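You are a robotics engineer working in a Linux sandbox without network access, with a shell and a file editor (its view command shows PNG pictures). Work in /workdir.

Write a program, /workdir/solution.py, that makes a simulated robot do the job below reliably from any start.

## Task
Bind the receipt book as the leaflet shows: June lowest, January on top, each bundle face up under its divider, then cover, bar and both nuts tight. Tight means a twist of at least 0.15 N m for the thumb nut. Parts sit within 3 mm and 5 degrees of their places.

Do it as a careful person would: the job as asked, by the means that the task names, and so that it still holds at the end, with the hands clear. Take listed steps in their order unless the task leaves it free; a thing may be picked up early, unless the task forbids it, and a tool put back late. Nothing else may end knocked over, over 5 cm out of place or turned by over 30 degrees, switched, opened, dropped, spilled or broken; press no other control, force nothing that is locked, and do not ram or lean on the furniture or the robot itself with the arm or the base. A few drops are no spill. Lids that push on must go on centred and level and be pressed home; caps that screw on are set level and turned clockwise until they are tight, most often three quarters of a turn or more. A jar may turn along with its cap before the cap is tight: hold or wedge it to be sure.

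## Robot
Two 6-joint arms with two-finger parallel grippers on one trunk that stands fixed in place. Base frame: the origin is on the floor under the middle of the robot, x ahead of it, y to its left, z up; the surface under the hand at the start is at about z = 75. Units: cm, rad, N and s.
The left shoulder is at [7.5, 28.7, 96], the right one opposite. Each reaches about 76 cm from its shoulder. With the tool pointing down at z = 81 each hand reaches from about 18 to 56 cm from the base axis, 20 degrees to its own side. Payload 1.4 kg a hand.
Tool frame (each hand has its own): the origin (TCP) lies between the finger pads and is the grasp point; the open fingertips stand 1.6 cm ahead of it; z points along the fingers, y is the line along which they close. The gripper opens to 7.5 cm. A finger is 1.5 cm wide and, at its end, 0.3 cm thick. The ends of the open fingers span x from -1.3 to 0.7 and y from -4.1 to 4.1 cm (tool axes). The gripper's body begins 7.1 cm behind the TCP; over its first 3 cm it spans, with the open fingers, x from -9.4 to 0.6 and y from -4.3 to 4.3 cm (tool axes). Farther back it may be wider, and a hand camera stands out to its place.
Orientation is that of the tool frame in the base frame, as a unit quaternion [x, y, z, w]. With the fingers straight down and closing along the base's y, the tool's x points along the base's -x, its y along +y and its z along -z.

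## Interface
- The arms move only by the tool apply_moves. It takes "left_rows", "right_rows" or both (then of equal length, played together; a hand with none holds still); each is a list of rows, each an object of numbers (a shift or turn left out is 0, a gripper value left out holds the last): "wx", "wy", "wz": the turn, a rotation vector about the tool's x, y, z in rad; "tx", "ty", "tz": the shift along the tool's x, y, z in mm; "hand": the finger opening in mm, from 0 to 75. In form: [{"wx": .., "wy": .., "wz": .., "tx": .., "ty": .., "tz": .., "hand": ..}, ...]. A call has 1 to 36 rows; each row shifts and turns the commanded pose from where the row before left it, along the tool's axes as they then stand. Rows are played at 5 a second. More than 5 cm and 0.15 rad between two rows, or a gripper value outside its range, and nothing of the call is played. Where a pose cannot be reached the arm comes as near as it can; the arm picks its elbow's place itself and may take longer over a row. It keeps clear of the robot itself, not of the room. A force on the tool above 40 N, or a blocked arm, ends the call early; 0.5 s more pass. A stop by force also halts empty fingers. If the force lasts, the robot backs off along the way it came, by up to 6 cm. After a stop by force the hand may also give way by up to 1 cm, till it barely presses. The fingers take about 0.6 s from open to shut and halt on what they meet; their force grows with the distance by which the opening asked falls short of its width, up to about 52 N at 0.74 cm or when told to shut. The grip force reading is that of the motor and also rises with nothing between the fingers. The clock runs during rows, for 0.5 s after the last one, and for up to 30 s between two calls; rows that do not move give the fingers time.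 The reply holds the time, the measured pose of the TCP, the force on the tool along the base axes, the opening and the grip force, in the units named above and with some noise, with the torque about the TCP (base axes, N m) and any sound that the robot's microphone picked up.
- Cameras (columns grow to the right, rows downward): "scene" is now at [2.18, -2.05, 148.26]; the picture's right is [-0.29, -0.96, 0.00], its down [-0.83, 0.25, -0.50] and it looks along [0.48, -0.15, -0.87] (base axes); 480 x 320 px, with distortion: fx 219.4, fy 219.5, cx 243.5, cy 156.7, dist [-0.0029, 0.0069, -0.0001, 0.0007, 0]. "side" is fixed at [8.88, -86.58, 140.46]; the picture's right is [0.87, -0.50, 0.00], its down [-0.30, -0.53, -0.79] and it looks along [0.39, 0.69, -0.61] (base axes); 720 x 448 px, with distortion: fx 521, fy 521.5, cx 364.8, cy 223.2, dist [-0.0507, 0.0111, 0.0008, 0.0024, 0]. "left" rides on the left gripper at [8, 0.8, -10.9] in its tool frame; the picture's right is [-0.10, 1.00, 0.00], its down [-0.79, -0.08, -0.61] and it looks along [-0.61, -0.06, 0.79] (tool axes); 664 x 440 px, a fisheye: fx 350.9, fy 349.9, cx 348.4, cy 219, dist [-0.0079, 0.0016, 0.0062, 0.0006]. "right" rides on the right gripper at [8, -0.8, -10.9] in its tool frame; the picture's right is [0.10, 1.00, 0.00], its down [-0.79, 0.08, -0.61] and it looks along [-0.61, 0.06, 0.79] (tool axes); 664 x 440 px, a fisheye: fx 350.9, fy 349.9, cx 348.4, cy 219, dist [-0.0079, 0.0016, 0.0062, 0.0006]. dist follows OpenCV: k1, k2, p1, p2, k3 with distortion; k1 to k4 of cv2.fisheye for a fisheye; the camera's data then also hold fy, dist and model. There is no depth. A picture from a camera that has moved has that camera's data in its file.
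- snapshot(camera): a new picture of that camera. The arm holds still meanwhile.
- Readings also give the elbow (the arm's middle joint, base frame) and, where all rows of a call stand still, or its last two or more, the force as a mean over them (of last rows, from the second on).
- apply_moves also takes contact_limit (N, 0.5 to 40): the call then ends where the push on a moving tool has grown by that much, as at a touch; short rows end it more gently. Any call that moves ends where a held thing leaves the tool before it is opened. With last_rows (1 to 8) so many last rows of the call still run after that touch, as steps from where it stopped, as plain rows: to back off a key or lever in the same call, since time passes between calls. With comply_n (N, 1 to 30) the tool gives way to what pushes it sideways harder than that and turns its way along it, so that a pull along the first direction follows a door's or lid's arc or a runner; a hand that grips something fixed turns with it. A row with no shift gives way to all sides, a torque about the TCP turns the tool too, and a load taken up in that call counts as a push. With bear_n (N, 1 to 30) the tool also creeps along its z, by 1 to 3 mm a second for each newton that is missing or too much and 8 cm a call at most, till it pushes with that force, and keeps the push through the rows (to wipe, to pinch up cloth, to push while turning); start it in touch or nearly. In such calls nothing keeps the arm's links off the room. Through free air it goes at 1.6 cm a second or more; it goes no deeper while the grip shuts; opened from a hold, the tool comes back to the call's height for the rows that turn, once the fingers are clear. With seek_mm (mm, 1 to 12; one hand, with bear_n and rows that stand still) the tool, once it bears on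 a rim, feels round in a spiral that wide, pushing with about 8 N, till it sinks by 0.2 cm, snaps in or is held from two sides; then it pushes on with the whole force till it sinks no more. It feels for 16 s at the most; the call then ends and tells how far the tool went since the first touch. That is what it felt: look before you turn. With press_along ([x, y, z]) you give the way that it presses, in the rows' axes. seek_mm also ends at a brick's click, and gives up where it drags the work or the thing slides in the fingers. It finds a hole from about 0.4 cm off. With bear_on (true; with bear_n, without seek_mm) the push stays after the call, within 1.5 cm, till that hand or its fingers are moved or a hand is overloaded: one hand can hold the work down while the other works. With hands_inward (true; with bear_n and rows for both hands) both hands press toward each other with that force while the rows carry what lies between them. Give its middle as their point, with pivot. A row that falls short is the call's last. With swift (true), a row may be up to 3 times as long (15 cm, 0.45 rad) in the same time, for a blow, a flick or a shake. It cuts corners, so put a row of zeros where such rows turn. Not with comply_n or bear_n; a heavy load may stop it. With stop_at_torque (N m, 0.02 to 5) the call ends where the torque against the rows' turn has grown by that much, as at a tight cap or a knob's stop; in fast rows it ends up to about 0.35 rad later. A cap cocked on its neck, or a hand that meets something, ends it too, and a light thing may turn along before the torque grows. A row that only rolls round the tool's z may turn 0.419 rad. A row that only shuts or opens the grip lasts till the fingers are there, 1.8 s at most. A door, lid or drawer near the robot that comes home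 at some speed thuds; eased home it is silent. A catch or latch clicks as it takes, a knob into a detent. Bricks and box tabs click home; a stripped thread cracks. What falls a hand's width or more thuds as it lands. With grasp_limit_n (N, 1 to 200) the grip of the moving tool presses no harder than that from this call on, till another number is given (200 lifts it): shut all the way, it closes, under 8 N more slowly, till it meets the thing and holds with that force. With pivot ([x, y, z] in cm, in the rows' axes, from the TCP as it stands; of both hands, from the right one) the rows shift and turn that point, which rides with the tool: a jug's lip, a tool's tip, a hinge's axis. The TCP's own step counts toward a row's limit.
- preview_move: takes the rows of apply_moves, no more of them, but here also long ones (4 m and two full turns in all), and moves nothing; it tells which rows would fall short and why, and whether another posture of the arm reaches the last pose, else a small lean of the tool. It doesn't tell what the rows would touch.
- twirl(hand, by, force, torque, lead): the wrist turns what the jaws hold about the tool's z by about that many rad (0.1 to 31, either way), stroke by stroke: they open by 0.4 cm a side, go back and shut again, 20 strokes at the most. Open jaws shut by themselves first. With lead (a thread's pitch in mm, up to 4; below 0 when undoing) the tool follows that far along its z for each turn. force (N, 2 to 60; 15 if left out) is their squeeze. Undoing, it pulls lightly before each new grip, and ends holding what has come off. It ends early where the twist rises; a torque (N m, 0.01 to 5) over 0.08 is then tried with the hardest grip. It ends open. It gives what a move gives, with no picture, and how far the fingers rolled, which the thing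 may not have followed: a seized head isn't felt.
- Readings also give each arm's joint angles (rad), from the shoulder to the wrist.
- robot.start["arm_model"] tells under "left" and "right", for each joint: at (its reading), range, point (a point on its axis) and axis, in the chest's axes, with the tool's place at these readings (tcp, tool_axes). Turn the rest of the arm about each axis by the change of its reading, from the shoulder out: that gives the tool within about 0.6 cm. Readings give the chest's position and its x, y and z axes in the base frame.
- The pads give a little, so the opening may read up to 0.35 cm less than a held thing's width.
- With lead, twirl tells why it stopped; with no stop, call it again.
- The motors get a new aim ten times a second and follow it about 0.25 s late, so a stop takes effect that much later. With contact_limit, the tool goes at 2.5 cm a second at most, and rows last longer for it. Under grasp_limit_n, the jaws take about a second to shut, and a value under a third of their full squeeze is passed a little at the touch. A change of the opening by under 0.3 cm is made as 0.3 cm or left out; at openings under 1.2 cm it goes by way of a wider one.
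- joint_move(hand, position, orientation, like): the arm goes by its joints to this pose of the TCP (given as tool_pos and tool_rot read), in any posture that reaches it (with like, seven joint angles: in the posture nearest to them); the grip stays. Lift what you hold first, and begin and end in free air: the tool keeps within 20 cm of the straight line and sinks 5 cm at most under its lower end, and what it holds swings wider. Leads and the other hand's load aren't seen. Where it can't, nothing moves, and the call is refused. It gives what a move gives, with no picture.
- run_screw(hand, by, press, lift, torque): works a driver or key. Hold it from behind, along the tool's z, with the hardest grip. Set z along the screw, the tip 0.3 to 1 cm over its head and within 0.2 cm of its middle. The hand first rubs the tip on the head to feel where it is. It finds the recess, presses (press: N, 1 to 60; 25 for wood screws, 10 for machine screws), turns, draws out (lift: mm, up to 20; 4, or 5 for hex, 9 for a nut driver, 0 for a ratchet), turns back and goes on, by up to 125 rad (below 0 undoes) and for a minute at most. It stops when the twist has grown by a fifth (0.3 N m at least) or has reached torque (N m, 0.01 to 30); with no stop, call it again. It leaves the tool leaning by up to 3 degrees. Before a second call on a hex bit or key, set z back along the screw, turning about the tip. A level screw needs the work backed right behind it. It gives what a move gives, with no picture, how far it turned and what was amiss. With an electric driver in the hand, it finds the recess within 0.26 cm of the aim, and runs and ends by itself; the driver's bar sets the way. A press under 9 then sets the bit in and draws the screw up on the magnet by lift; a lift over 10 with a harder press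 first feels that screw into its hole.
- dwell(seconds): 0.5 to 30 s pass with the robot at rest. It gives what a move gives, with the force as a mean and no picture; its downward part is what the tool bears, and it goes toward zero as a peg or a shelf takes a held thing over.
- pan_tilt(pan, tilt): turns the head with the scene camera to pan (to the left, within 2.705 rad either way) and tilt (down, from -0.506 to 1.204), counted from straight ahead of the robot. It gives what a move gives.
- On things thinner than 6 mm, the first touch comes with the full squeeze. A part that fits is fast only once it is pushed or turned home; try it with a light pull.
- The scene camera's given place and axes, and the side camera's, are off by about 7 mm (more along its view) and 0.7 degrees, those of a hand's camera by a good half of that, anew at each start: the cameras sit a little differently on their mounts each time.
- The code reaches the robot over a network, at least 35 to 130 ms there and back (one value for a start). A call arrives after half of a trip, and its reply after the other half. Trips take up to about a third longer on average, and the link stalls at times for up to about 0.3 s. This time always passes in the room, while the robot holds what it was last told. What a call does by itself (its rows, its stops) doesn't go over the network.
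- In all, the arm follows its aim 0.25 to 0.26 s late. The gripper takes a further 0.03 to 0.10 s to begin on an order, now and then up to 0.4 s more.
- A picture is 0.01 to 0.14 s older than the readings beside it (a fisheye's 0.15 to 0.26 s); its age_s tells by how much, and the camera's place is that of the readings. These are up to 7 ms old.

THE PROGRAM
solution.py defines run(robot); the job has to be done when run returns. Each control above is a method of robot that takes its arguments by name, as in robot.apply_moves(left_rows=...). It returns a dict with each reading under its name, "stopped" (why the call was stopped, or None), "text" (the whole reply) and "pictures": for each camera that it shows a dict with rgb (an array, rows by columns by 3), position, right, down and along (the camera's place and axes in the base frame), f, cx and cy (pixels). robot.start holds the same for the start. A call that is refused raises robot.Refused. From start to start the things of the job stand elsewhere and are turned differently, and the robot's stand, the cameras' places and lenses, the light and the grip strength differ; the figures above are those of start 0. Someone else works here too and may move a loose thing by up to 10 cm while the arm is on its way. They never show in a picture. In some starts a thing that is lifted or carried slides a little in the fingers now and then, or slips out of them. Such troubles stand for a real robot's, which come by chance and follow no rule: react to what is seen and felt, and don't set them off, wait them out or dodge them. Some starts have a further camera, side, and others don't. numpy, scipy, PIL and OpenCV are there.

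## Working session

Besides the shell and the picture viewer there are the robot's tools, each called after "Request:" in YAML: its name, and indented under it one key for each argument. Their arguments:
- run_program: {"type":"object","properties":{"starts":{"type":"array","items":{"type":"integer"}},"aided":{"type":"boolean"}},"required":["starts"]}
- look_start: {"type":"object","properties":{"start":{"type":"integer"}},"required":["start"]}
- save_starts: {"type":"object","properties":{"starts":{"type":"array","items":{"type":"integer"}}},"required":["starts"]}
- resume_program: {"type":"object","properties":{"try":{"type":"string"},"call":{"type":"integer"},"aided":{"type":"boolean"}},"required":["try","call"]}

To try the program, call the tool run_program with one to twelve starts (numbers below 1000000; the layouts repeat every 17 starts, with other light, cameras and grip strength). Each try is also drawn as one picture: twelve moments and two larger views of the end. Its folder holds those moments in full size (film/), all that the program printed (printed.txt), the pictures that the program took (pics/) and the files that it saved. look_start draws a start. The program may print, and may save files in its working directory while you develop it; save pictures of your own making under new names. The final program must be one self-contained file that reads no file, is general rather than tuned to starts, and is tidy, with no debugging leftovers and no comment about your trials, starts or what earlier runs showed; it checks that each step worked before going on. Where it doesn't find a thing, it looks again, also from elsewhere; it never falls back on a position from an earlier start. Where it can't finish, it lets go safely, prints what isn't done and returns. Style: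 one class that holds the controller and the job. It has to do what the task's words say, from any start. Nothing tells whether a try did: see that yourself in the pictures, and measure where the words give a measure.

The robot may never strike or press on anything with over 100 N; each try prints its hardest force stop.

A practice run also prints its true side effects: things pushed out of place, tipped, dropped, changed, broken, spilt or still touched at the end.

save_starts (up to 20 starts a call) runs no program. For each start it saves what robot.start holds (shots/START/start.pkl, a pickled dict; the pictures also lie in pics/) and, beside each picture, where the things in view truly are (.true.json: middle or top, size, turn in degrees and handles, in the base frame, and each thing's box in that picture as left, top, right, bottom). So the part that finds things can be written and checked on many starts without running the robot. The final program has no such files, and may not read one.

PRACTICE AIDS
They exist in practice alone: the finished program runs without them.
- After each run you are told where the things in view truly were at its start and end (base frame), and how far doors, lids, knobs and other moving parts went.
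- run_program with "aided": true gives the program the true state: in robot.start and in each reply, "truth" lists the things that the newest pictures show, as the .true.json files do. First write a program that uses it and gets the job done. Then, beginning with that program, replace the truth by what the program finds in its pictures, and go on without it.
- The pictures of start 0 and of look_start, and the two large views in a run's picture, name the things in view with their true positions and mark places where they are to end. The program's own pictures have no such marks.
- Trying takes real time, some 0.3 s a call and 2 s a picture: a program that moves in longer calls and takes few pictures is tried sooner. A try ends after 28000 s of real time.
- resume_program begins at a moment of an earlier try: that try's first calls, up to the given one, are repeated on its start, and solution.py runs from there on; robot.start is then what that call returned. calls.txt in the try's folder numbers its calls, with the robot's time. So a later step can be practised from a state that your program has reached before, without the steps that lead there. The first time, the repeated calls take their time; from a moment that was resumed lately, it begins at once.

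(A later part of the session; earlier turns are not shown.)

```bash
cd /workdir && ls && wc -l src/* && cat src/a_core.py
```

```text
__pycache__
base.py
build.sh
kin.py
pics
runs
shots
solution.py
src
start0
tools
v
  478 src/a_core.py
   71 src/b_map.py
  189 src/c_job.py
  217 src/d_job.py
   69 src/dev.py
   14 src/hooks.py
   25 src/m_id.py
    4 src/m_stack.py
    2 src/m_survey.py
 1069 total
"""Binds the receipt book: twelve sheets, cover and bar go onto the posts, then both nuts.

Poses are 4 x 4 matrices, lengths are in cm. A part's frame lies in the middle of its top face,
x along it, y toward its holes. The book's frame lies on the back board, under the stack's middle.
"""
from functools import lru_cache
from types import SimpleNamespace as Record

import cv2
import numpy as np
from numpy.linalg import inv, norm
from scipy.optimize import linear_sum_assignment
from scipy.spatial import ConvexHull
from scipy.spatial.transform import Rotation

MONTHS = ["June", "May", "April", "March", "February", "January"]
FACES = [f"{month} {kind}" for month in MONTHS for kind in ("bundle", "divider")] + ["cover"]
ORDER = FACES + ["bar"]
COLOURS = {
    "June bundle": (181, 176, 214), "June divider": (128, 85, 157),
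    "May bundle": (179, 205, 230), "May divider": (75, 116, 193),
    "April bundle": (162, 188, 159), "April divider": (90, 168, 95),
    "March bundle": (231, 221, 163), "March divider": (246, 217, 69),
    "February bundle": (213, 182, 141), "February divider": (240, 144, 72),
    "January bundle": (214, 188, 188), "January divider": (238, 123, 156),
    "cover": (126, 62, 66), "board": (126, 62, 66), "bar": (200, 195, 187),
}
# The months' block letters: width against height, and strokes through points of a 5 by 9 grid.
LETTERS = {
    "A": (0.57, "08 20 48,16 36"), "B": (0.55, "04 34 42 41 30 00 08 38 47 45 34"),
    "E": (0.47, "40 00 08 48,04 44"), "F": (0.46, "40 00 08,04 44"), "J": (0.53, "40 47 38 18 07 05"),
    "M": (0.86, "08 00 10 28 30 40 48"), "N": (0.57, "08 00 48 40"), "P": (0.54, "08 00 30 41 43 34 04"),
    "R": (0.55, "08 00 30 41 43 34 04,34 45 48"), "U": (0.55, "00 07 18 38 47 40"), "Y": (0.52, "00 25 40,25 28"),
}
LABELS = {"board": (-5.0, 5.0, -2.7, 0.3), "cover": (-3.5, 3.5, -2.85, 0.65)}
SIZE = {"sheet": (13.2, 5.8, 0.5), "bundle": (13.2, 5.8, 0.9), "divider": (13.2, 5.8, 0.2),
        "cover": (13.6, 6.0, 0.4), "bar": (12.0, 1.8, 0.4), "board": (15.0, 6.6, 0.7),
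        "nut": (2.45, 2.45, 1.6)}
DESK, TRAY, RISER = 75.0, 75.8, 76.7
POSTS = np.array([[-4.0, 1.8], [4.0, 1.8]])
POST_HEIGHT, POST_RADIUS, HOLE_RADIUS = 8.6, 0.24, 0.35
FINGERTIP = 1.5
CRUISE = 87.3
GRIP_FORCE = {"bundle": 14, "divider": 7, "cover": 14, "bar": 20, "nut": 15}
LEANS = np.radians([12, 8, 16, 4, 20, 0, -5, 24, -10, 28, 32])
# How far a fitted pose may stray from the expected one (shifts, then turns).
LYING = (0.5, 0.5, 0.12, 0.008, 0.008, 0.05)
ROUGH = (0.7, 0.7, 0.4, 0.02, 0.02, 0.05)
HELD = (0.6, 0.25, 0.35, 0.05, 0.1, 0.04)
LOOSE = (0.7, 0.7, 0.6, 0.15, 0.12, 0.08)
JOINTS = [0, 1, 3, 4, 5, 6]
UP = np.array([0.0, 0.0, 1.0])

# An arm's errors: joint offsets, sag of shoulder and elbow, its own mount, its camera's mount.
ERROR_MEAN = np.r_[np.zeros(6), 0.005, 0.005, np.zeros(12)]
ERROR_SPREAD = np.r_[[0.02] * 3, [0.06] * 3, 0.005, 0.005, [1.0] * 3, [0.015] * 3, [0.35] * 3, [0.006] * 3]
# How far each link trails its command, and the part of that which the readings miss (rad).
LAG = np.array([4.0, 5.5, 4.5, 3.7, 3.5, 4.0]) * 1e-3
PLAY = np.array([2.0, 0.0, 0.0, 0.0, 0.8, 0.8]) * 1e-3
# The plate that carries the arms.
PLATE = np.array([(x, y, z) for x in (5.0, 15.5) for y in (-45.0, 45.0) for z in (80.0, 85.0)])


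# ---------------------------------------------------------------- poses and kinematics

def pose_of(vector):
    """The pose with this shift and rotation vector; also for many at once."""
    vector = np.asarray(vector, float)
    pose = np.zeros(vector.shape[:-1] + (4, 4))
    turn = Rotation.from_rotvec(vector[..., 3:].reshape(-1, 3)).as_matrix()
    pose[..., :3, :3] = turn.reshape(vector.shape[:-1] + (3, 3))
    pose[..., :3, 3], pose[..., 3, 3] = vector[..., :3], 1
    return pose


def vector_of(pose):
    turn = Rotation.from_matrix(pose[..., :3, :3].reshape(-1, 3, 3)).as_rotvec()
    return np.concatenate([pose[..., :3, 3], turn.reshape(pose.shape[:-2] + (3,))], -1)


def at(x=0.0, y=0.0, z=0.0, yaw=0.0):
    c, s = np.cos(yaw), np.sin(yaw)
    return np.array([[c, -s, 0, x], [s, c, 0, y], [0, 0, 1, z], [0, 0, 0, 1.0]])


def tool_at(x=0.0, y=0.0, z=0.0, yaw=0.0, lean=0.0, roll=0.0):
    """A tool pose with the fingers down, their tips leaning forward by lean."""
    tilt = np.eye(4)
    tilt[:3, :3] = Rotation.from_euler("YX", [np.pi - lean, roll]).as_matrix()
    return at(x, y, z, yaw) @ tilt


def carry(pose, points):
    return np.asarray(points) @ pose[:3, :3].T + pose[:3, 3]


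def yaw_of(pose):
    return np.arctan2(-pose[0, 1], pose[1, 1])


def tilt_of(pose):
    return np.arccos(np.clip(pose[2, 2], -1, 1))


def apart(a, b):
    return norm(a[:2, 3] - b[:2, 3])


def level(pose, z=None):
    return at(pose[0, 3], pose[1, 3], pose[2, 3] if z is None else z, yaw_of(pose))


def between(a, b, share):
    pose = a @ pose_of(np.r_[0, 0, 0, share * vector_of(inv(a) @ b)[3:]])
    pose[:3, 3] = a[:3, 3] + share * (b[:3, 3] - a[:3, 3])
    return pose


def frame(axes, position):
    pose = np.eye(4)
    pose[:3, :3], pose[:3, 3] = Rotation.from_matrix(np.transpose(axes)).as_matrix(), position
    return pose


def make_arm(start, side):
    model, chest = start["arm_model"][side], frame(start["chest axes"], start["chest position"])
    points = carry(chest, np.array(model["point"])[JOINTS])
    axes = np.array(model["axis"])[JOINTS] @ chest[:3, :3].T
    screws = np.zeros((6, 4, 4))
    for screw, point, axis in zip(screws, points, axes / norm(axes, axis=1)[:, None]):
        screw[:3, :3], screw[:3, 3] = np.cross(np.eye(3), axis), np.cross(point, axis)
    home, picture = chest @ frame(model["tool_axes"], model["tcp"]), start["pictures"][side]
    camera = frame([picture["right"], picture["down"], picture["along"]], picture["position"])
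    angles = np.array(model["at"])[JOINTS]
    return Record(side=side, sign=1 if side == "left" else -1, screws=screws, home=home, zero=angles,
                  limits=np.array(model["range"])[JOINTS], base=at(*points[0]), mount=inv(home) @ camera,
                  errors=ERROR_MEAN.copy(), angles=angles, aim=angles, command=home,
                  trim=np.zeros(6), lag=np.zeros(6), gap=7.5, holds=None)


def read_pose(arm, angles):
    """The tool's pose as the robot reckons it from its joints."""
    turn = (angles - arm.zero)[..., None, None]
    steps = np.eye(4) + np.sin(turn) * arm.screws + (1 - np.cos(turn)) * (arm.screws @ arm.screws)
    pose = arm.home
    for joint in range(5, -1, -1):
        pose = steps[..., joint, :, :] @ pose
    return pose


def true_pose(arm, angles, errors=None):
    """The tool's pose with the arm's errors taken into account."""
    errors = arm.errors if errors is None else errors
    forearm = angles[..., 1] + angles[..., 2]
    elbow_load = 5.1 * np.sin(forearm - 0.24) + 1.6 * np.sin(forearm + angles[..., 3])
    actual = angles + errors[..., :6]
    actual[..., 1] += errors[..., 6] * (elbow_load + 8.5 * np.sin(angles[..., 1]))
    actual[..., 2] += errors[..., 7] * elbow_load
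    return arm.base @ pose_of(errors[..., 8:14]) @ inv(arm.base) @ read_pose(arm, actual)


def camera_mount(arm, errors=None):
    return arm.mount @ pose_of((arm.errors if errors is None else errors)[..., 14:])


def solve_angles(arm, goal, angles=None, forward=true_pose, margin=0.05):
    """Joint angles within the limits that come nearest to the goal, and by how much they miss."""
    if angles is None:
        bearing = np.arctan2(*(goal - arm.base)[1::-1, 3])
        angles = np.array([bearing, 0.6, 1.6, 0.8, 1.57, bearing - yaw_of(goal)])
    low, high = arm.limits[:, 0] + margin * np.array([1, 1, 10, 1, 1, 1]), arm.limits[:, 1] - margin
    scale = np.array([1, 1, 1, 20, 20, 20])
    for _ in range(25):
        misses = vector_of(inv(goal) @ forward(arm, angles + 1e-4 * np.eye(7, 6, -1))) * scale
        slope = (misses[1:] - misses[0]) / 1e-4
        step = -np.linalg.solve(slope @ slope.T + 0.1 * np.eye(6), slope @ misses[0])
        angles = np.clip(angles + step * 0.3 / max(0.3, abs(step).max()), low, high)
        if norm(misses[0]) < 0.02:
            break
    return angles, norm(misses[0])


def reaches(arm, *goals):
    """Whether the arm gets to all these poses with its camera clear of the robot's plate and its own foot."""
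    for goal in goals:
        angles, miss = solve_angles(arm, goal, margin=0.06)
        for camera, room in ((read_pose(arm, angles) @ arm.mount, 0.0), (goal @ arm.mount, 0.7)):
            over_plate = camera[0, 3] + room < 19.3 and camera[2, 3] + room < 86.9
            if miss > 0.02 or over_plate or apart(camera, arm.base) + room < 10:
                return False
    return True


def within_reach(arm, goal):
    """The goal, drawn toward the middle of the arm's workspace as far as that is needed."""
    middle = tool_at(34, 24 * arm.sign, goal[2, 3], lean=0.4)
    poses = (between(goal, middle, share) for share in np.linspace(0, 1, 21))
    return next((pose for pose in poses if reaches(arm, pose)), middle)


def rows_between(a, b, limits=(4.8, 0.145)):
    whole = vector_of(inv(a) @ b)
    count = int(max(norm(whole[:3]) / limits[0], norm(whole[3:]) / limits[1])) + 1
    poses = [between(a, b, k / count) for k in range(count + 1)]
    steps = [vector_of(inv(p) @ q) * [10, 10, 10, 1, 1, 1] for p, q in zip(poses, poses[1:])]
    return [dict(zip(("tx", "ty", "tz", "wx", "wy", "wz"), step.tolist())) for step in steps]


# ---------------------------------------------------------------- what things look like

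def line(a, b, spacing=0.4):
    """Points along an edge, each followed by the edge's direction."""
    a, b = np.array(a, float), np.array(b, float)
    count = max(2, int(norm(b - a) / spacing))
    shares = (np.arange(count)[:, None] + 0.5) / count
    return np.c_[a + shares * (b - a), np.tile((b - a) / norm(b - a), (count, 1))]


def arc(x, y, z, radius, start=0.0, sweep=2 * np.pi, count=12):
    turn = start + sweep * (np.arange(count) + 0.5) / count
    c, s = np.cos(turn), np.sin(turn)
    return np.c_[x + radius * c, y + radius * s, z + 0 * c, np.sign(sweep) * np.c_[-s, c, 0 * c]]


def rectangle(x0, x1, y0, y1, z=0.0):
    ends = [(x0, y0, z), (x1, y0, z), (x1, y1, z), (x0, y1, z)]
    return [line(ends[i - 1], ends[i]) for i in range(4)]


def corners(kind, grow=0.0):
    length, width, height = SIZE[kind]
    middle = -0.6 if kind == "board" else 0.0
    return np.array([(middle + x * (length / 2 + grow), y * (width / 2 + grow), z)
                     for z in (0, -height) for x, y in ((-1, -1), (1, -1), (1, 1), (-1, 1))])


def edges(kind, eye):
    """The edges of a thing that show from the eye, in named groups, in the thing's frame."""
    if kind == "fingers":
        inner = [(0.59, 0, 1.5), (-0.46, 0, 1.5), (-1.7, 0, 0.16), (-2.63, 0, -1.3), (-4.07, 0, -3.6)]
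        outer = [(0.59, 0, 1.5), (0.59, 0.26, 1.5), (0.7, 0.67, -1.33), (0.76, 1.56, -3.6)]
        paths = [(np.array(path) + [0, 3.75, 0]) * [1, side, 1] for path in (inner, outer) for side in (1, -1)]
        return [("side", np.vstack([line(a, b, 0.2) for a, b in zip(path, path[1:])])) for path in paths]
    if kind == "nut":
        radius, height, facing = SIZE[kind][0] / 2, SIZE[kind][2], np.arctan2(eye[1], eye[0])
        groups = [("side", arc(0, 0, 0, radius, facing + (k + 0.5) * np.pi / 2, np.pi / 2, 8)) for k in range(4)]
        return groups + [("hole", arc(0, 0, 0, 0.275, 0, -2 * np.pi)),
                         ("foot", arc(0, 0, -height, radius, facing - 1.1, 2.2, 8))]
    if kind == "posts":
        groups = []
        for x, y in POSTS:
            tip = np.array([x, y, POST_HEIGHT - POST_RADIUS])
            sight = (eye - tip) / norm(eye - tip)
            right = np.cross(UP, sight) / norm(sight[:2])
            plane = np.array([right, np.cross(sight, right), sight])
            cap = arc(0, 0, 0, POST_RADIUS, 0, np.pi, 8)
            a, b = tip + POST_RADIUS * right, tip - POST_RADIUS * right
            groups.append(("tip", np.vstack([np.c_[tip + cap[:, :3] @ plane, cap[:, 3:] @ plane],
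                                             line(a - 1.2 * UP, a, 0.2), line(b, b - 1.2 * UP, 0.2)])))
            groups.append(("shank", np.vstack([line(a - 8 * UP, a - 1.4 * UP), line(b - 1.4 * UP, b - 8 * UP)])))
        return groups
    box = corners(kind)
    (x0, y0, bottom), (x1, y1, _) = box.min(0), box.max(0)
    groups = [("side", side) for side in rectangle(x0, x1, y0, y1)]
    if kind != "sheet":
        groups += [("foot", foot[::2]) for foot in rectangle(x0, x1, y0, y1, bottom)
                   if np.cross(foot[0, 3:], UP) @ (eye - foot[0, :3]) * -bottom > 0.006 * eye @ eye]
    if kind != "board":
        groups += [("hole", arc(x, 0 if kind == "bar" else y, 0, HOLE_RADIUS, 0, -2 * np.pi)) for x, y in POSTS]
    if kind in LABELS:
        groups.append(("label", np.vstack(rectangle(*LABELS[kind]))))
    return groups


@lru_cache(None)
def print_on(name):
    """Spots on a part's face, and how bright its print makes them."""
    if name in LABELS:
        x, y = np.mgrid[-6.3:6.4:0.3, -2.6:2.7:0.3].reshape(2, -1)
        x0, x1, y0, y1 = LABELS[name]
        return np.c_[x, y, 0 * x], 1.0 * ((x0 < x) & (x < x1) & (y0 < y) & (y < y1))
    month, kind = name.split()
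    letters, ink = [LETTERS[letter] for letter in month[:3].upper()], np.zeros((140, 240), np.float32)
    total = sum(width for width, _ in letters)
    left = 1.2 - total / 2
    for width, strokes in letters:
        for stroke in strokes.split(","):
            path = np.array([[int(digit) for digit in point] for point in stroke.split()])
            path = path * [(width - 0.26) / 4, 0.105] + [left + 0.13, 0.28]
            cv2.polylines(ink, [np.int32(100 * path)], False, 1.0, 19)
        left += width
    middle, height = (5.25, 1.56) if kind == "bundle" else (0.0, min(1.9, 3.5 / total))
    down, right = np.mgrid[3:140:7, 1:240:7].reshape(2, -1)
    spots = np.c_[middle + height * (70 - down) / 100, -0.8 + height * (120 - right) / 100, 0 * down]
    white = kind == "divider" and month not in ("February", "March")
    return spots, cv2.GaussianBlur(ink, (0, 0), 5)[down, right] * (1 if white else -1)


def gripper_hulls(gap):
    """The fingers and the gripper's body as convex bodies in the tool's frame."""
    finger = np.array([(0.6, 0, 1.5), (-0.5, 0, 1.5), (0.6, 0.3, 1.5), (-1.7, 0, 0.2),
                       (-2.7, 0, -1.3), (0.7, 0, -1.3), (0.7, 0.7, -1.3)])
    root = np.r_[finger[4:], [(-6.5, 0, -7), (0.7, 0, -7), (0.7, 2.6, -5.1), (0.7, 2.6, -7)]]
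    body = np.array([(x, y, z) for x, z in ((0.7, -6.2), (-7.6, -6.2), (-9.4, -7.1), (-9.4, -16), (0.7, -16))
                     for y in (-5.0, 5.0)])
    return [(hull + [0, gap / 2, 0]) * [1, side, 1] for hull in (finger, root) for side in (1, -1)] + [body]


# ---------------------------------------------------------------- pictures

def make_view(picture):
    rgb = np.ascontiguousarray(picture["rgb"])
    return Record(rgb=rgb, clear=np.ones(rgb.shape[:2], np.uint8), fisheye=picture.get("model") == "fisheye",
                  focal=np.array([picture["f"], picture.get("fy", picture["f"])]),
                  centre=np.array([picture["cx"], picture["cy"]]), dist=picture.get("dist", np.zeros(5)),
                  pose=frame([picture["right"], picture["down"], picture["along"]], picture["position"]))


def project(view, points):
    """The pixels of points given in the camera's frame."""
    flat, depth, k = points[..., :2], points[..., 2], view.dist
    radius = norm(flat, axis=-1) + 1e-9
    if view.fisheye:
        angle = np.arctan2(radius, depth)
        bent = angle * np.polyval([k[3], k[2], k[1], k[0], 1], angle ** 2)
    else:
        slope = radius / np.maximum(depth, radius / 3)
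        bent = slope * np.polyval([k[1], k[0], 1], slope ** 2)
    return flat * (bent / radius)[..., None] * view.focal + view.centre


def sample(image, pixels, method=cv2.INTER_LINEAR):
    grid = np.asarray(pixels, np.float32)
    values = cv2.remap(image, grid.reshape(len(grid), -1, 2), None, method)
    return values.reshape(grid.shape[:-1] + image.shape[2:])


def without(view, hulls):
    """The view with all that lies behind these convex bodies (in the base frame) masked out."""
    rows, columns = view.clear.shape
    flat = (np.dstack(np.meshgrid(np.arange(0.5, columns, 2), np.arange(0.5, rows, 2))) - view.centre) / view.focal
    radius = norm(flat, axis=2) + 1e-9
    rays = np.dstack([flat, radius / np.tan(radius) if view.fisheye else np.ones_like(radius)])
    hidden = np.zeros(radius.shape, bool)
    for hull in hulls:
        walls = ConvexHull(np.r_[[[0, 0, 0]], carry(inv(view.pose), hull)]).equations
        walls = walls[abs(walls[:, 3]) < 1e-6, :3]
        if len(walls):
            hidden |= (rays @ walls.T < 0).all(2)
    hidden = cv2.resize(hidden.astype(np.uint8), view.clear.shape[::-1], interpolation=cv2.INTER_NEAREST)
    clear = view.clear * (1 - cv2.dilate(hidden, np.ones((7, 7))))
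    cv2.rectangle(clear, (0, 0), clear.shape[::-1], 0, 8)
    return Record(**{**vars(view), "clear": clear})


def values_at(view, pose, spots):
    pixels = project(view, carry(inv(view.pose) @ pose, spots))
    return sample(view.rgb, pixels).astype(float), sample(view.clear, pixels) > 0


def likeness(view, pose, name):
    """How well a face shows this part's print (up to 1; 0 if hidden), less a little for a wrong colour."""
    spots, bright = print_on(name)
    values, seen = values_at(view, pose, spots)
    grey, bright = values[seen].mean(1), bright[seen]
    printed = np.cov(grey, bright)[0, 1] / (bright.std() * np.hypot(grey.std(), 2) + 1e-6) if seen.mean() > 0.6 else 0.0
    margin = [(x, y, 0) for x in (-6, -5, -3, -2, -1, 0, 1, 2, 3, 5, 6) for y in (1.4, 1.9, 2.4)]
    values, seen = values_at(view, pose, margin)
    if not seen.any():
        return printed
    colour, known = chroma(np.median(values[seen], 0)), chroma(COLOURS[name])
    paleness = np.clip(colour @ known / (known @ known), 0.4, 1.5)
    return printed - 2.0 * norm(colour - paleness * known)


def chroma(rgb):
    logs = np.log(np.asarray(rgb) + 10.0)
    return logs - logs.mean(-1, keepdims=True)


def detect(view, kind, around, span, turns, count):
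    """The poses in the plane of around, within span of it, where the thing's outline fits best."""
    fine, half = (6.0 if kind in ("nut", "bar") else 4.0), SIZE[kind][0] / 2 + 1.8
    steps = np.arange(-int((span + half) * fine), int((span + half) * fine) + 1) / fine
    relative = inv(view.pose) @ around
    pixels = project(view, carry(relative, np.dstack(np.meshgrid(steps, steps, [0.0]))))
    flat = cv2.GaussianBlur(sample(cv2.GaussianBlur(view.rgb, (0, 0), 1.0), pixels).astype(np.float32), (0, 0), 0.6)
    clear = cv2.erode(sample(view.clear, pixels), np.ones((3, 3))).astype(np.float32)
    slope = (cv2.Sobel(flat, -1, 1, 0) + 1j * cv2.Sobel(flat, -1, 0, 1)) / 8
    energy = (abs(slope) ** 2).sum(2)
    field = (slope ** 2).sum(2) * clear / (energy + 20 + 0.3 * cv2.GaussianBlur(energy, (0, 0), 2))
    best, best_turn, rim = np.zeros(clear.shape), np.zeros(clear.shape), int(half * fine)
    for turn in turns:
        kernel = np.zeros((2 * rim + 1, 2 * rim + 1), complex)
        for name, group in edges(kind, UP):
            if name != "foot":
                cells = np.round(carry(at(yaw=turn), group[:, :3]) * fine).astype(int) + rim
                normal = (group[:, 4] - 1j * group[:, 3]) * np.exp(1j * turn)
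                np.add.at(kernel, (cells[:, 1], cells[:, 0]), normal ** 2 / len(group) ** 0.7)
        kernel /= abs(kernel).sum()
        score = (cv2.filter2D(field.real.copy(), -1, kernel.real) + cv2.filter2D(field.imag.copy(), -1, kernel.imag))
        score /= np.maximum(cv2.filter2D(clear, -1, abs(kernel)), 0.7)
        best_turn[score > best], best = turn, np.maximum(best, score)
    peaks = (best == cv2.dilate(best, np.ones((7, 7)))) & (best > 0.2)
    peaks &= np.maximum.outer(abs(steps), abs(steps)) <= span
    found = sorted(np.argwhere(peaks), key=lambda cell: -best[tuple(cell)])[:count]
    return [Record(pose=around @ at(steps[column], steps[row], 0, best_turn[row, column]), score=best[row, column])
            for row, column in found]


def fit(view, shape, pose, spread, radii=(6, 3, 2), prior=None):
    """Draws a pose onto the edges in the picture, held to the prior by spread (in its own axes).

    The result tells which share of each group of edges was seen and matched, and holds the
    picture's evidence alone as a linear term for the calibration.
    """
    image = cv2.GaussianBlur(view.rgb.astype(np.float32), (0, 0), 0.7)
    prior = inv(view.pose) @ (pose if prior is None else prior)
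    relative, bloom = inv(view.pose) @ pose, 0.0
    groups = edges(shape, inv(relative)[:3, 3]) if isinstance(shape, str) else shape
    model = np.vstack([group for _, group in groups])
    member = np.concatenate([[k] * len(group) for k, (_, group) in enumerate(groups)])
    points, stiffness = model[:, :3], 1 / np.r_[spread, 0.3]
    nudges = pose_of(1e-4 * np.eye(7, 6, -1))
    for radius in radii:
        pixels = project(view, carry(relative, points))
        along = project(view, carry(relative, points + 0.01 * model[:, 3:])) - pixels
        along /= norm(along, axis=1)[:, None] + 1e-12
        normal, offsets = along[:, ::-1] * [-1, 1], np.arange(-radius - 1, radius + 1.1, 0.5)
        rays = pixels[:, None] + offsets[:, None] * normal[:, None]
        seen = sample(view.clear, pixels) > 0
        profile = sum(sample(image, rays + k * along[:, None], cv2.INTER_CUBIC) for k in (-1, 0, 1)) / 3
        contrast = norm(profile[:, 2:] - profile[:, :-2], axis=2)
        before, here, after = contrast[:, :-2], contrast[:, 1:-1], contrast[:, 2:]
        peak = (here >= before) & (here > after) & (here > 4) & (sample(view.clear, rays[:, 2:-2]) > 0)
        places = offsets[2:-2] + 0.25 * (before - after) / np.minimum(before - 2 * here + after, -1e-6) * peak
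        merit = peak * seen[:, None] * here / (here + 8) * np.sqrt(here / (here.max(1, keepdims=True) + 1e-6))
        for width in radius * np.array([0.8, 0.5, 0.35, 0.3]):
            moved = relative @ nudges
            shifts = ((project(view, points @ moved[:, :3, :3].swapaxes(1, 2) + moved[:, None, :3, 3]) - pixels)
                      * normal).sum(2)
            gaps = shifts[0, :, None] + bloom - places
            weights = merit / (1 + (gaps / width) ** 2) ** 2
            chosen = np.arange(len(points)), weights.argmax(1)
            rows = np.c_[(shifts[1:] - shifts[0]).T / 1e-4, np.ones(len(points)), gaps[chosen]]
            rows *= (np.sqrt(weights[chosen]) / max(0.8, width))[:, None]
            drift = np.r_[vector_of(inv(prior) @ relative), bloom]
            system = np.r_[rows, np.c_[np.diag(stiffness), stiffness * drift]]
            step = -np.linalg.lstsq(system[:, :7], system[:, 7], rcond=None)[0]
            relative, bloom = relative @ pose_of(step[:6]), bloom + step[6]
    sideways = norm(sample(image, rays[:, 2:-2][chosen] + along) - sample(image, rays[:, 2:-2][chosen] - along), axis=1)
    matched = seen & (merit[chosen] > 0.2) & (abs(gaps[chosen]) < 0.9) & (sideways < 1.2 * here[chosen])
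    shares = [(name, seen[member == k].mean(), matched[member == k].mean()) for k, (name, _) in enumerate(groups)]
    counted = np.array([share[1:] for share in shares if share[0] not in ("foot", "shank")])
    system[:, 7] += system[:, :7] @ step
    evidence = np.linalg.qr(np.r_[system[:-7], system[-1:]][:, [6, 0, 1, 2, 3, 4, 5, 7]], mode="r")[1:7, 1:]
    return Record(pose=view.pose @ relative, relative=relative, evidence=evidence, shares=shares,
                  seen=counted[:, 0].mean(), quality=counted[:, 1].sum() / max(counted[:, 0].sum(), 1.0),
                  worst=min([hit / shown for shown, hit in counted if shown > 0.4], default=0.0),
                  strain=norm(stiffness[:6] * drift[:6]), bloom=bloom, pixels=pixels, matched=matched, vis=seen,
                  doubt=np.sqrt(np.diag(inv(system[:, :7].T @ system[:, :7])))[:6])


def grip_for(kind, lean, yaw=0.0):
    """The tool's pose, in the thing's frame, that takes it by its edges."""
    depth = {"bundle": 0.8, "nut": 1.1}.get(kind, SIZE[kind][2] + 0.4)
    return tool_at(0, 0, -depth, yaw, lean) @ at(z=-FINGERTIP)


def on_posts(kind, underside):
    """A part's pose in the book's frame with its holes round the posts."""
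    return at(0, POSTS[0, 1] if kind == "bar" else 0, underside + SIZE[kind][2])


def clear_of_posts(tool):
    """Whether the gripper's body stays above the posts' tips; the tool is given in the book's frame."""
    tips = carry(inv(tool), np.c_[POSTS, [POST_HEIGHT] * 2])
    return ((tips[:, 0] > 1.4) | (tips[:, 2] > -5.9)).all()
```

```bash
cd /workdir && cat src/b_map.py src/c_job.py
```

```text
# ---------------------------------------------------------------- calibration and naming

def rest_height(kind):
    return {"board": DESK, "nut": TRAY}.get(kind, RISER) + SIZE[kind][2]


def calibrate(arms, sightings):
    """Adjusts the arms' errors and the sighted things' poses till the pictures agree."""
    things = list({id(s.thing): s.thing for s in sightings if s.thing}.values())
    columns = {id(arm): 20 * k + np.arange(20) for k, arm in enumerate(arms)}
    columns.update({id(thing): 40 + 6 * k + np.arange(6) for k, thing in enumerate(things)})
    state = np.concatenate([arm.errors for arm in arms] + [vector_of(thing.pose) for thing in things])
    mean = np.concatenate([ERROR_MEAN] * 2 + [vector_of(level(t.pose, rest_height(t.kind))) for t in things])
    spread = np.concatenate([ERROR_SPREAD] * 2
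                            + [(50, 50, 0.4 if t.kind == "sheet" else 0.05, 0.003, 0.003, 1) for t in things])
    nudges = 1e-5 * np.eye(27, 26, -1)
    for tolerance in (1e4, 300, 50, 15, 10):
        normal, pull = np.diag(spread ** -2.0), (state - mean) / spread ** 2
        for s in sightings:
            arm, used = s.view.arm, columns[id(s.view.arm)]
            errors = state[used] + nudges[:, :20]
            relative = inv(camera_mount(arm, errors))
            if s.thing:
                used = np.r_[used, columns[id(s.thing)]]
                place = pose_of(state[used[20:]] + nudges[:, 20:])
                relative = relative @ inv(true_pose(arm, s.view.angles, errors)) @ place
            root, rest = s.fit.evidence[:, :6], s.fit.evidence[:, 6]
            noise = root * ([0.08] * 3 + [0.004] * 3)
            whiten = inv(np.linalg.cholesky(np.eye(6) + noise @ noise.T))
            misses = (vector_of(inv(s.fit.relative) @ relative) @ root.T + rest) @ whiten.T
            slope = (misses[1:len(used) + 1] - misses[0]) / 1e-5
            weight = 1 / (1 + misses[0] @ misses[0] / tolerance)
            normal[np.ix_(used, used)] += weight * slope @ slope.T
            pull[used] += weight * slope @ misses[0]
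        state = state - np.linalg.solve(normal, pull)
    for arm in arms:
        arm.errors = state[columns[id(arm)]]
    for thing in things:
        thing.pose = pose_of(state[columns[id(thing)]])


def looked_at(view, z):
    """The middle of what the view shows at this height."""
    sight = view.pose[:3, :3] @ [0, -0.15 * view.fisheye, 1]
    return at(*(view.pose[:3, 3] + sight * (z - view.pose[2, 3]) / min(sight[2], -0.3)))


def upright(view):
    """The pose of a camera whose tilt is still unknown: the one from which the sheets look right."""
    trials = []
    for roll in 0.06 * np.arange(-2, 3):
        for pitch in 0.04 * np.arange(-5, 6):
            trial = Record(**{**vars(view), "pose": pose_of([0, 0, 0, roll, pitch, 0]) @ view.pose})
            trial.pose[:3, 3] = view.pose[:3, 3]
            found = detect(trial, "sheet", looked_at(trial, rest_height("sheet")), 20, 0.07 * np.arange(-3, 4), 4)
            trials.append((sum(f.score for f in found), trial.pose))
    return max(trials, key=lambda trial: trial[0])[1]


def best_fit(view, kind, poses, spread, **options):
    fits = [fit(view, kind, pose, spread, **options) for pose in poses]
    fits = [f for f in fits if f.seen > 0.45 and f.quality > 0.66 and f.strain < 5]
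    return max(fits, key=lambda f: f.quality - 0.01 * f.strain, default=None)


def locate(view, kind, pose, span=1.5, spread=LYING):
    """The thing's pose in the picture, if it lies about where it is expected."""
    turns = [0.0] if kind == "nut" else 0.05 * np.arange(-3, 4)
    return best_fit(view, kind, [found.pose for found in detect(view, kind, pose, span, turns, 3)], spread)


class Binder:
    """The controller and the job."""

    def __init__(self, robot):
        self.robot = robot
        self.arms = [make_arm(robot.start, side) for side in ("left", "right")]
        self.things = {}
        self.stack = []
        self.free_spots = []
        self.book_seen_by = None

    # ------------------------------------------------------------ moving

    def rows_to(self, arm, goals, pace):
        """Rows that ease the tool through these true poses, leading each joint by its lag."""
        poses = [true_pose(arm, arm.aim), *goals]
        legs = np.array([vector_of(inv(a) @ b) for a, b in zip(poses, goals)])
        ends = np.r_[0, np.cumsum(np.maximum(norm(legs[:, :3], axis=1) / pace, norm(legs[:, 3:], axis=1) / 0.11) + 1e-6)]
        times = np.linspace(0, 1, int(ends[-1] + 2.7))[1:]
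        rows = []
        for place in np.interp(ends[-1] * (times - 0.05 * np.sin(2 * np.pi * times)), ends, np.arange(len(poses))):
            leg = min(int(place), len(goals) - 1)
            angles = solve_angles(arm, between(poses[leg], poses[leg + 1], place - leg), arm.aim, margin=0.04)[0]
            arm.lag, arm.aim = np.clip(arm.lag + 8 * (angles - arm.aim), -LAG, LAG), angles
            before, arm.command = arm.command, read_pose(arm, arm.aim + arm.trim + arm.lag)
            rows += rows_between(before, arm.command)
        return rows

    def play(self, arm, rows, free=True, **options):
        """Plays the rows and returns why they were stopped, if so. In free air the arm's droop is learnt."""
        for first in range(0, len(rows), 36):
            reply = self.robot.apply_moves(**{arm.side + "_rows": rows[first:first + 36]}, **options)
            upset = reply["stopped"] or any("reach" in key or "short" in key for key in reply)
            if upset:
                break
        angles = np.array(reply[arm.side + "_joint angles"])[JOINTS]
        pose = read_pose(arm, angles)
        pose[:3, 3] = reply[arm.side + "_tool_pos"]
        angles = solve_angles(arm, pose, angles, read_pose, -0.01)[0]
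        arm.angles, arm.gap = angles - PLAY * arm.lag / LAG, reply[arm.side + "_finger_gap"]
        arm.force, arm.torque = np.array(reply[arm.side + "_force"]), np.array(reply[arm.side + "_ft_torque"])
        if upset:
            arm.command, arm.aim, arm.trim = pose, arm.angles, np.zeros(6)
        elif free:
            arm.aim, arm.trim = arm.angles, np.clip(arm.trim + arm.aim - arm.angles, -0.04, 0.04)
        return reply["stopped"]

    def move(self, arm, *goals, pace=3.0, free=True):
        stopped = self.play(arm, self.rows_to(arm, goals, pace), free)
        if stopped:
            raise RuntimeError(f"the {arm.side} hand was stopped: {stopped}")
        if arm.holds and arm.gap < SIZE[arm.holds.kind][1] - 0.9:
            raise RuntimeError(f"the {arm.holds.name} slipped out of the fingers")

    def settle(self, arm, goal, within=0.06):
        """Moves to the goal in free air and corrects by the readings."""
        for _ in range(5):
            self.move(arm, goal, pace=1.0)
            miss = vector_of(inv(goal) @ self.tool(arm))
            if norm(miss[:3]) < within and norm(miss[3:]) < within / 6:
                break

    def travel(self, arm, goal):
        """Goes up, across and down to the goal, over the posts where they are near the way."""
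        start, height = self.tool(arm), 82.0
        board = self.things.get("board")
        if not board or min(apart(between(start, goal, s), board.pose) for s in np.linspace(0, 1, 15)) < 20:
            height = CRUISE
        ways = [start.copy(), goal.copy()] if apart(start, goal) > 2.5 else []
        for way in ways:
            way[:3:2, 3] = np.maximum(way[:3:2, 3], [26.0, height])
        self.move(arm, *ways, goal)

    def park(self, arm):
        rest = tool_at(26, 34 * arm.sign, 93)
        if apart(self.tool(arm), rest) > 4 or self.tool(arm)[2, 3] < 90:
            self.travel(arm, rest)

    def make_room(self, arm):
        self.park(self.other(arm))

    def other(self, arm):
        return self.arms[arm is self.arms[0]]

    def tool(self, arm):
        return true_pose(arm, arm.angles)

    def shut(self, arm, force):
        self.play(arm, [{"hand": 0.0}, {}], False, grasp_limit_n=force)

    def open(self, arm, gap=7.5):
        arm.holds = None
        for _ in range(3):
            if abs(arm.gap - gap) > 0.31:
                self.play(arm, [{"hand": 10 * gap}], False)

    # ------------------------------------------------------------ looking

    def look(self, arm):
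        self.play(arm, [{}], False)
        view = make_view(self.robot.snapshot(camera=arm.side)["pictures"][arm.side])
        tool = self.tool(arm)
        view.arm, view.angles, view.pose = arm, arm.angles, tool @ camera_mount(arm)
        return without(view, [carry(tool, hull) for hull in gripper_hulls(arm.gap)] + [PLATE])

    def discover(self, view, marks, first):
        """Sightings of the board and of any sheets in the view; new ones join the marks."""
        if first:
            view.pose = upright(view)
        fits = [(kind, best_fit(view, kind, [found.pose], (1.0, 1.0, 1.0, 0.04, 0.04, 0.06)))
                for kind, count in (("board", 3), ("sheet", 16))
                for found in detect(view, kind, looked_at(view, rest_height(kind)), 26, 0.06 * np.arange(-4, 5), count)]
        sightings = []
        for kind, found in sorted((pair for pair in fits if pair[1]), key=lambda pair: -pair[1].quality):
            if (found.seen < (0.85 if kind == "board" else 0.65) or found.quality < 0.75 or found.worst < 0.45
                    or any(apart(s.fit.pose, found.pose) < 5 for s in sightings)):
                continue
            looks = np.array([likeness(view, found.pose, name) for name in (["board"] if kind == "board" else FACES)])
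            if looks.max() < (0.45 if kind == "board" else 0.1):
                continue
            known = [m for m in marks if m.kind == kind
                     and apart(m.pose, found.pose) < (7 if np.mean(m.looks, 0).argmax() == looks.argmax() else 3)]
            if not known:
                known = [Record(kind=kind, pose=found.pose, looks=[])]
                marks += known
            known[0].looks.append(looks)
            sightings.append(Record(view=view, thing=known[0], fit=found))
        return sightings

    def survey_poses(self, arm, marks):
        """Views from high up, then from all sides of what has been found so far."""
        for y, z, yaw, lean, roll in ((20, 99, 0, 0.05, 0), (10, 96, -0.4, 0.15, -0.1), (24, 96, 0.35, 0.1, 0.1)):
            yield tool_at(28, y * arm.sign, z, yaw * arm.sign, lean, roll * arm.sign)
        for x, y, z, yaw, lean, roll in ((-6, 2, 91, 0, 0.2, 0), (-12, 26, 89, 0, -0.1, 0), (-2, 30, 88, 0.4, 0.25, 0.15),
                                         (4, 16, 87, 0, 0.0, -0.15), (-14, 18, 88, -0.6, 0.35, 0),
                                         (-3, 2, 89, 0.3, 0.25, 0.2)):
            boards = [m for m in marks if m.kind == "board"]
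            middle = max(boards, key=lambda m: len(m.looks)).pose[:2, 3] if boards else (42, 0)
            ahead = max(0, 27 - middle[0] - x)
            yield within_reach(arm, tool_at(middle[0] + x + ahead, middle[1] + y * arm.sign, z,
                                            yaw * arm.sign, lean - ahead / 20, roll * arm.sign))

    def survey(self):
        """Finds the things and, from the same pictures, the errors of both arms and their cameras."""
        marks, views, sightings, fingers = [], [], [], []
        for arm in self.arms[::-1]:
            self.make_room(arm)
            self.open(arm)
            for pose in self.survey_poses(arm, marks):
                self.move(arm, pose)
                views.append(self.look(arm))
                sightings += self.discover(views[-1], marks, sum(s.view.arm is arm for s in sightings) < 3)
                calibrate(self.arms, sightings)
            mean = np.mean([view.rgb for view in views if view.arm is arm], 0).astype(np.uint8)
            view = Record(**{**vars(views[-1]), "rgb": mean, "pose": arm.mount, "clear": np.ones_like(views[-1].clear)})
            fingers.append(Record(view=view, thing=None, fit=fit(view, "fingers", np.eye(4), [0.4] * 3 + [0.01] * 3,
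                                                                 (24, 12, 6, 3, 2))))
        self.name_marks(marks)
        for _ in range(2):
            calibrate(self.arms, sightings + fingers)
            sightings = []
            for view in views:
                view.pose = true_pose(view.arm, view.angles) @ camera_mount(view.arm)
                near = [t for t in self.things.values() if apart(t.pose, looked_at(view, TRAY)) < 22]
                sightings += [Record(view=view, thing=t, fit=locate(view, t.kind, t.pose, 2.0, ROUGH)) for t in near]
            sightings = [s for s in sightings if s.fit]
        calibrate(self.arms, sightings + fingers)
        self.views = views

    def name_marks(self, marks):
        merged = []
        for mark in sorted(marks, key=lambda m: -len(m.looks)):
            same = [m for m in merged if apart(m.pose, mark.pose) < 4]
            if same:
                same[0].looks += mark.looks
            else:
                merged.append(mark)
        sheets = [m for m in merged if m.kind == "sheet"]
        boards = [m for m in merged if m.kind == "board"]
        if not boards or not sheets:
            raise RuntimeError("the back board and the sheets were not found")
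        looks = np.array([np.average(m.looks, 0, np.max(m.looks, 1) ** 6) for m in sheets])
        pairs = [(FACES[n], sheets[k]) for k, n in zip(*linear_sum_assignment(-looks)) if looks[k, n] > 0.3]
        self.looks = looks
        for name, mark in [("board", boards[0])] + pairs:
            kind = name.split()[-1]
            self.things[name] = Record(name=name, kind=kind, pose=level(mark.pose, rest_height(kind)))
```

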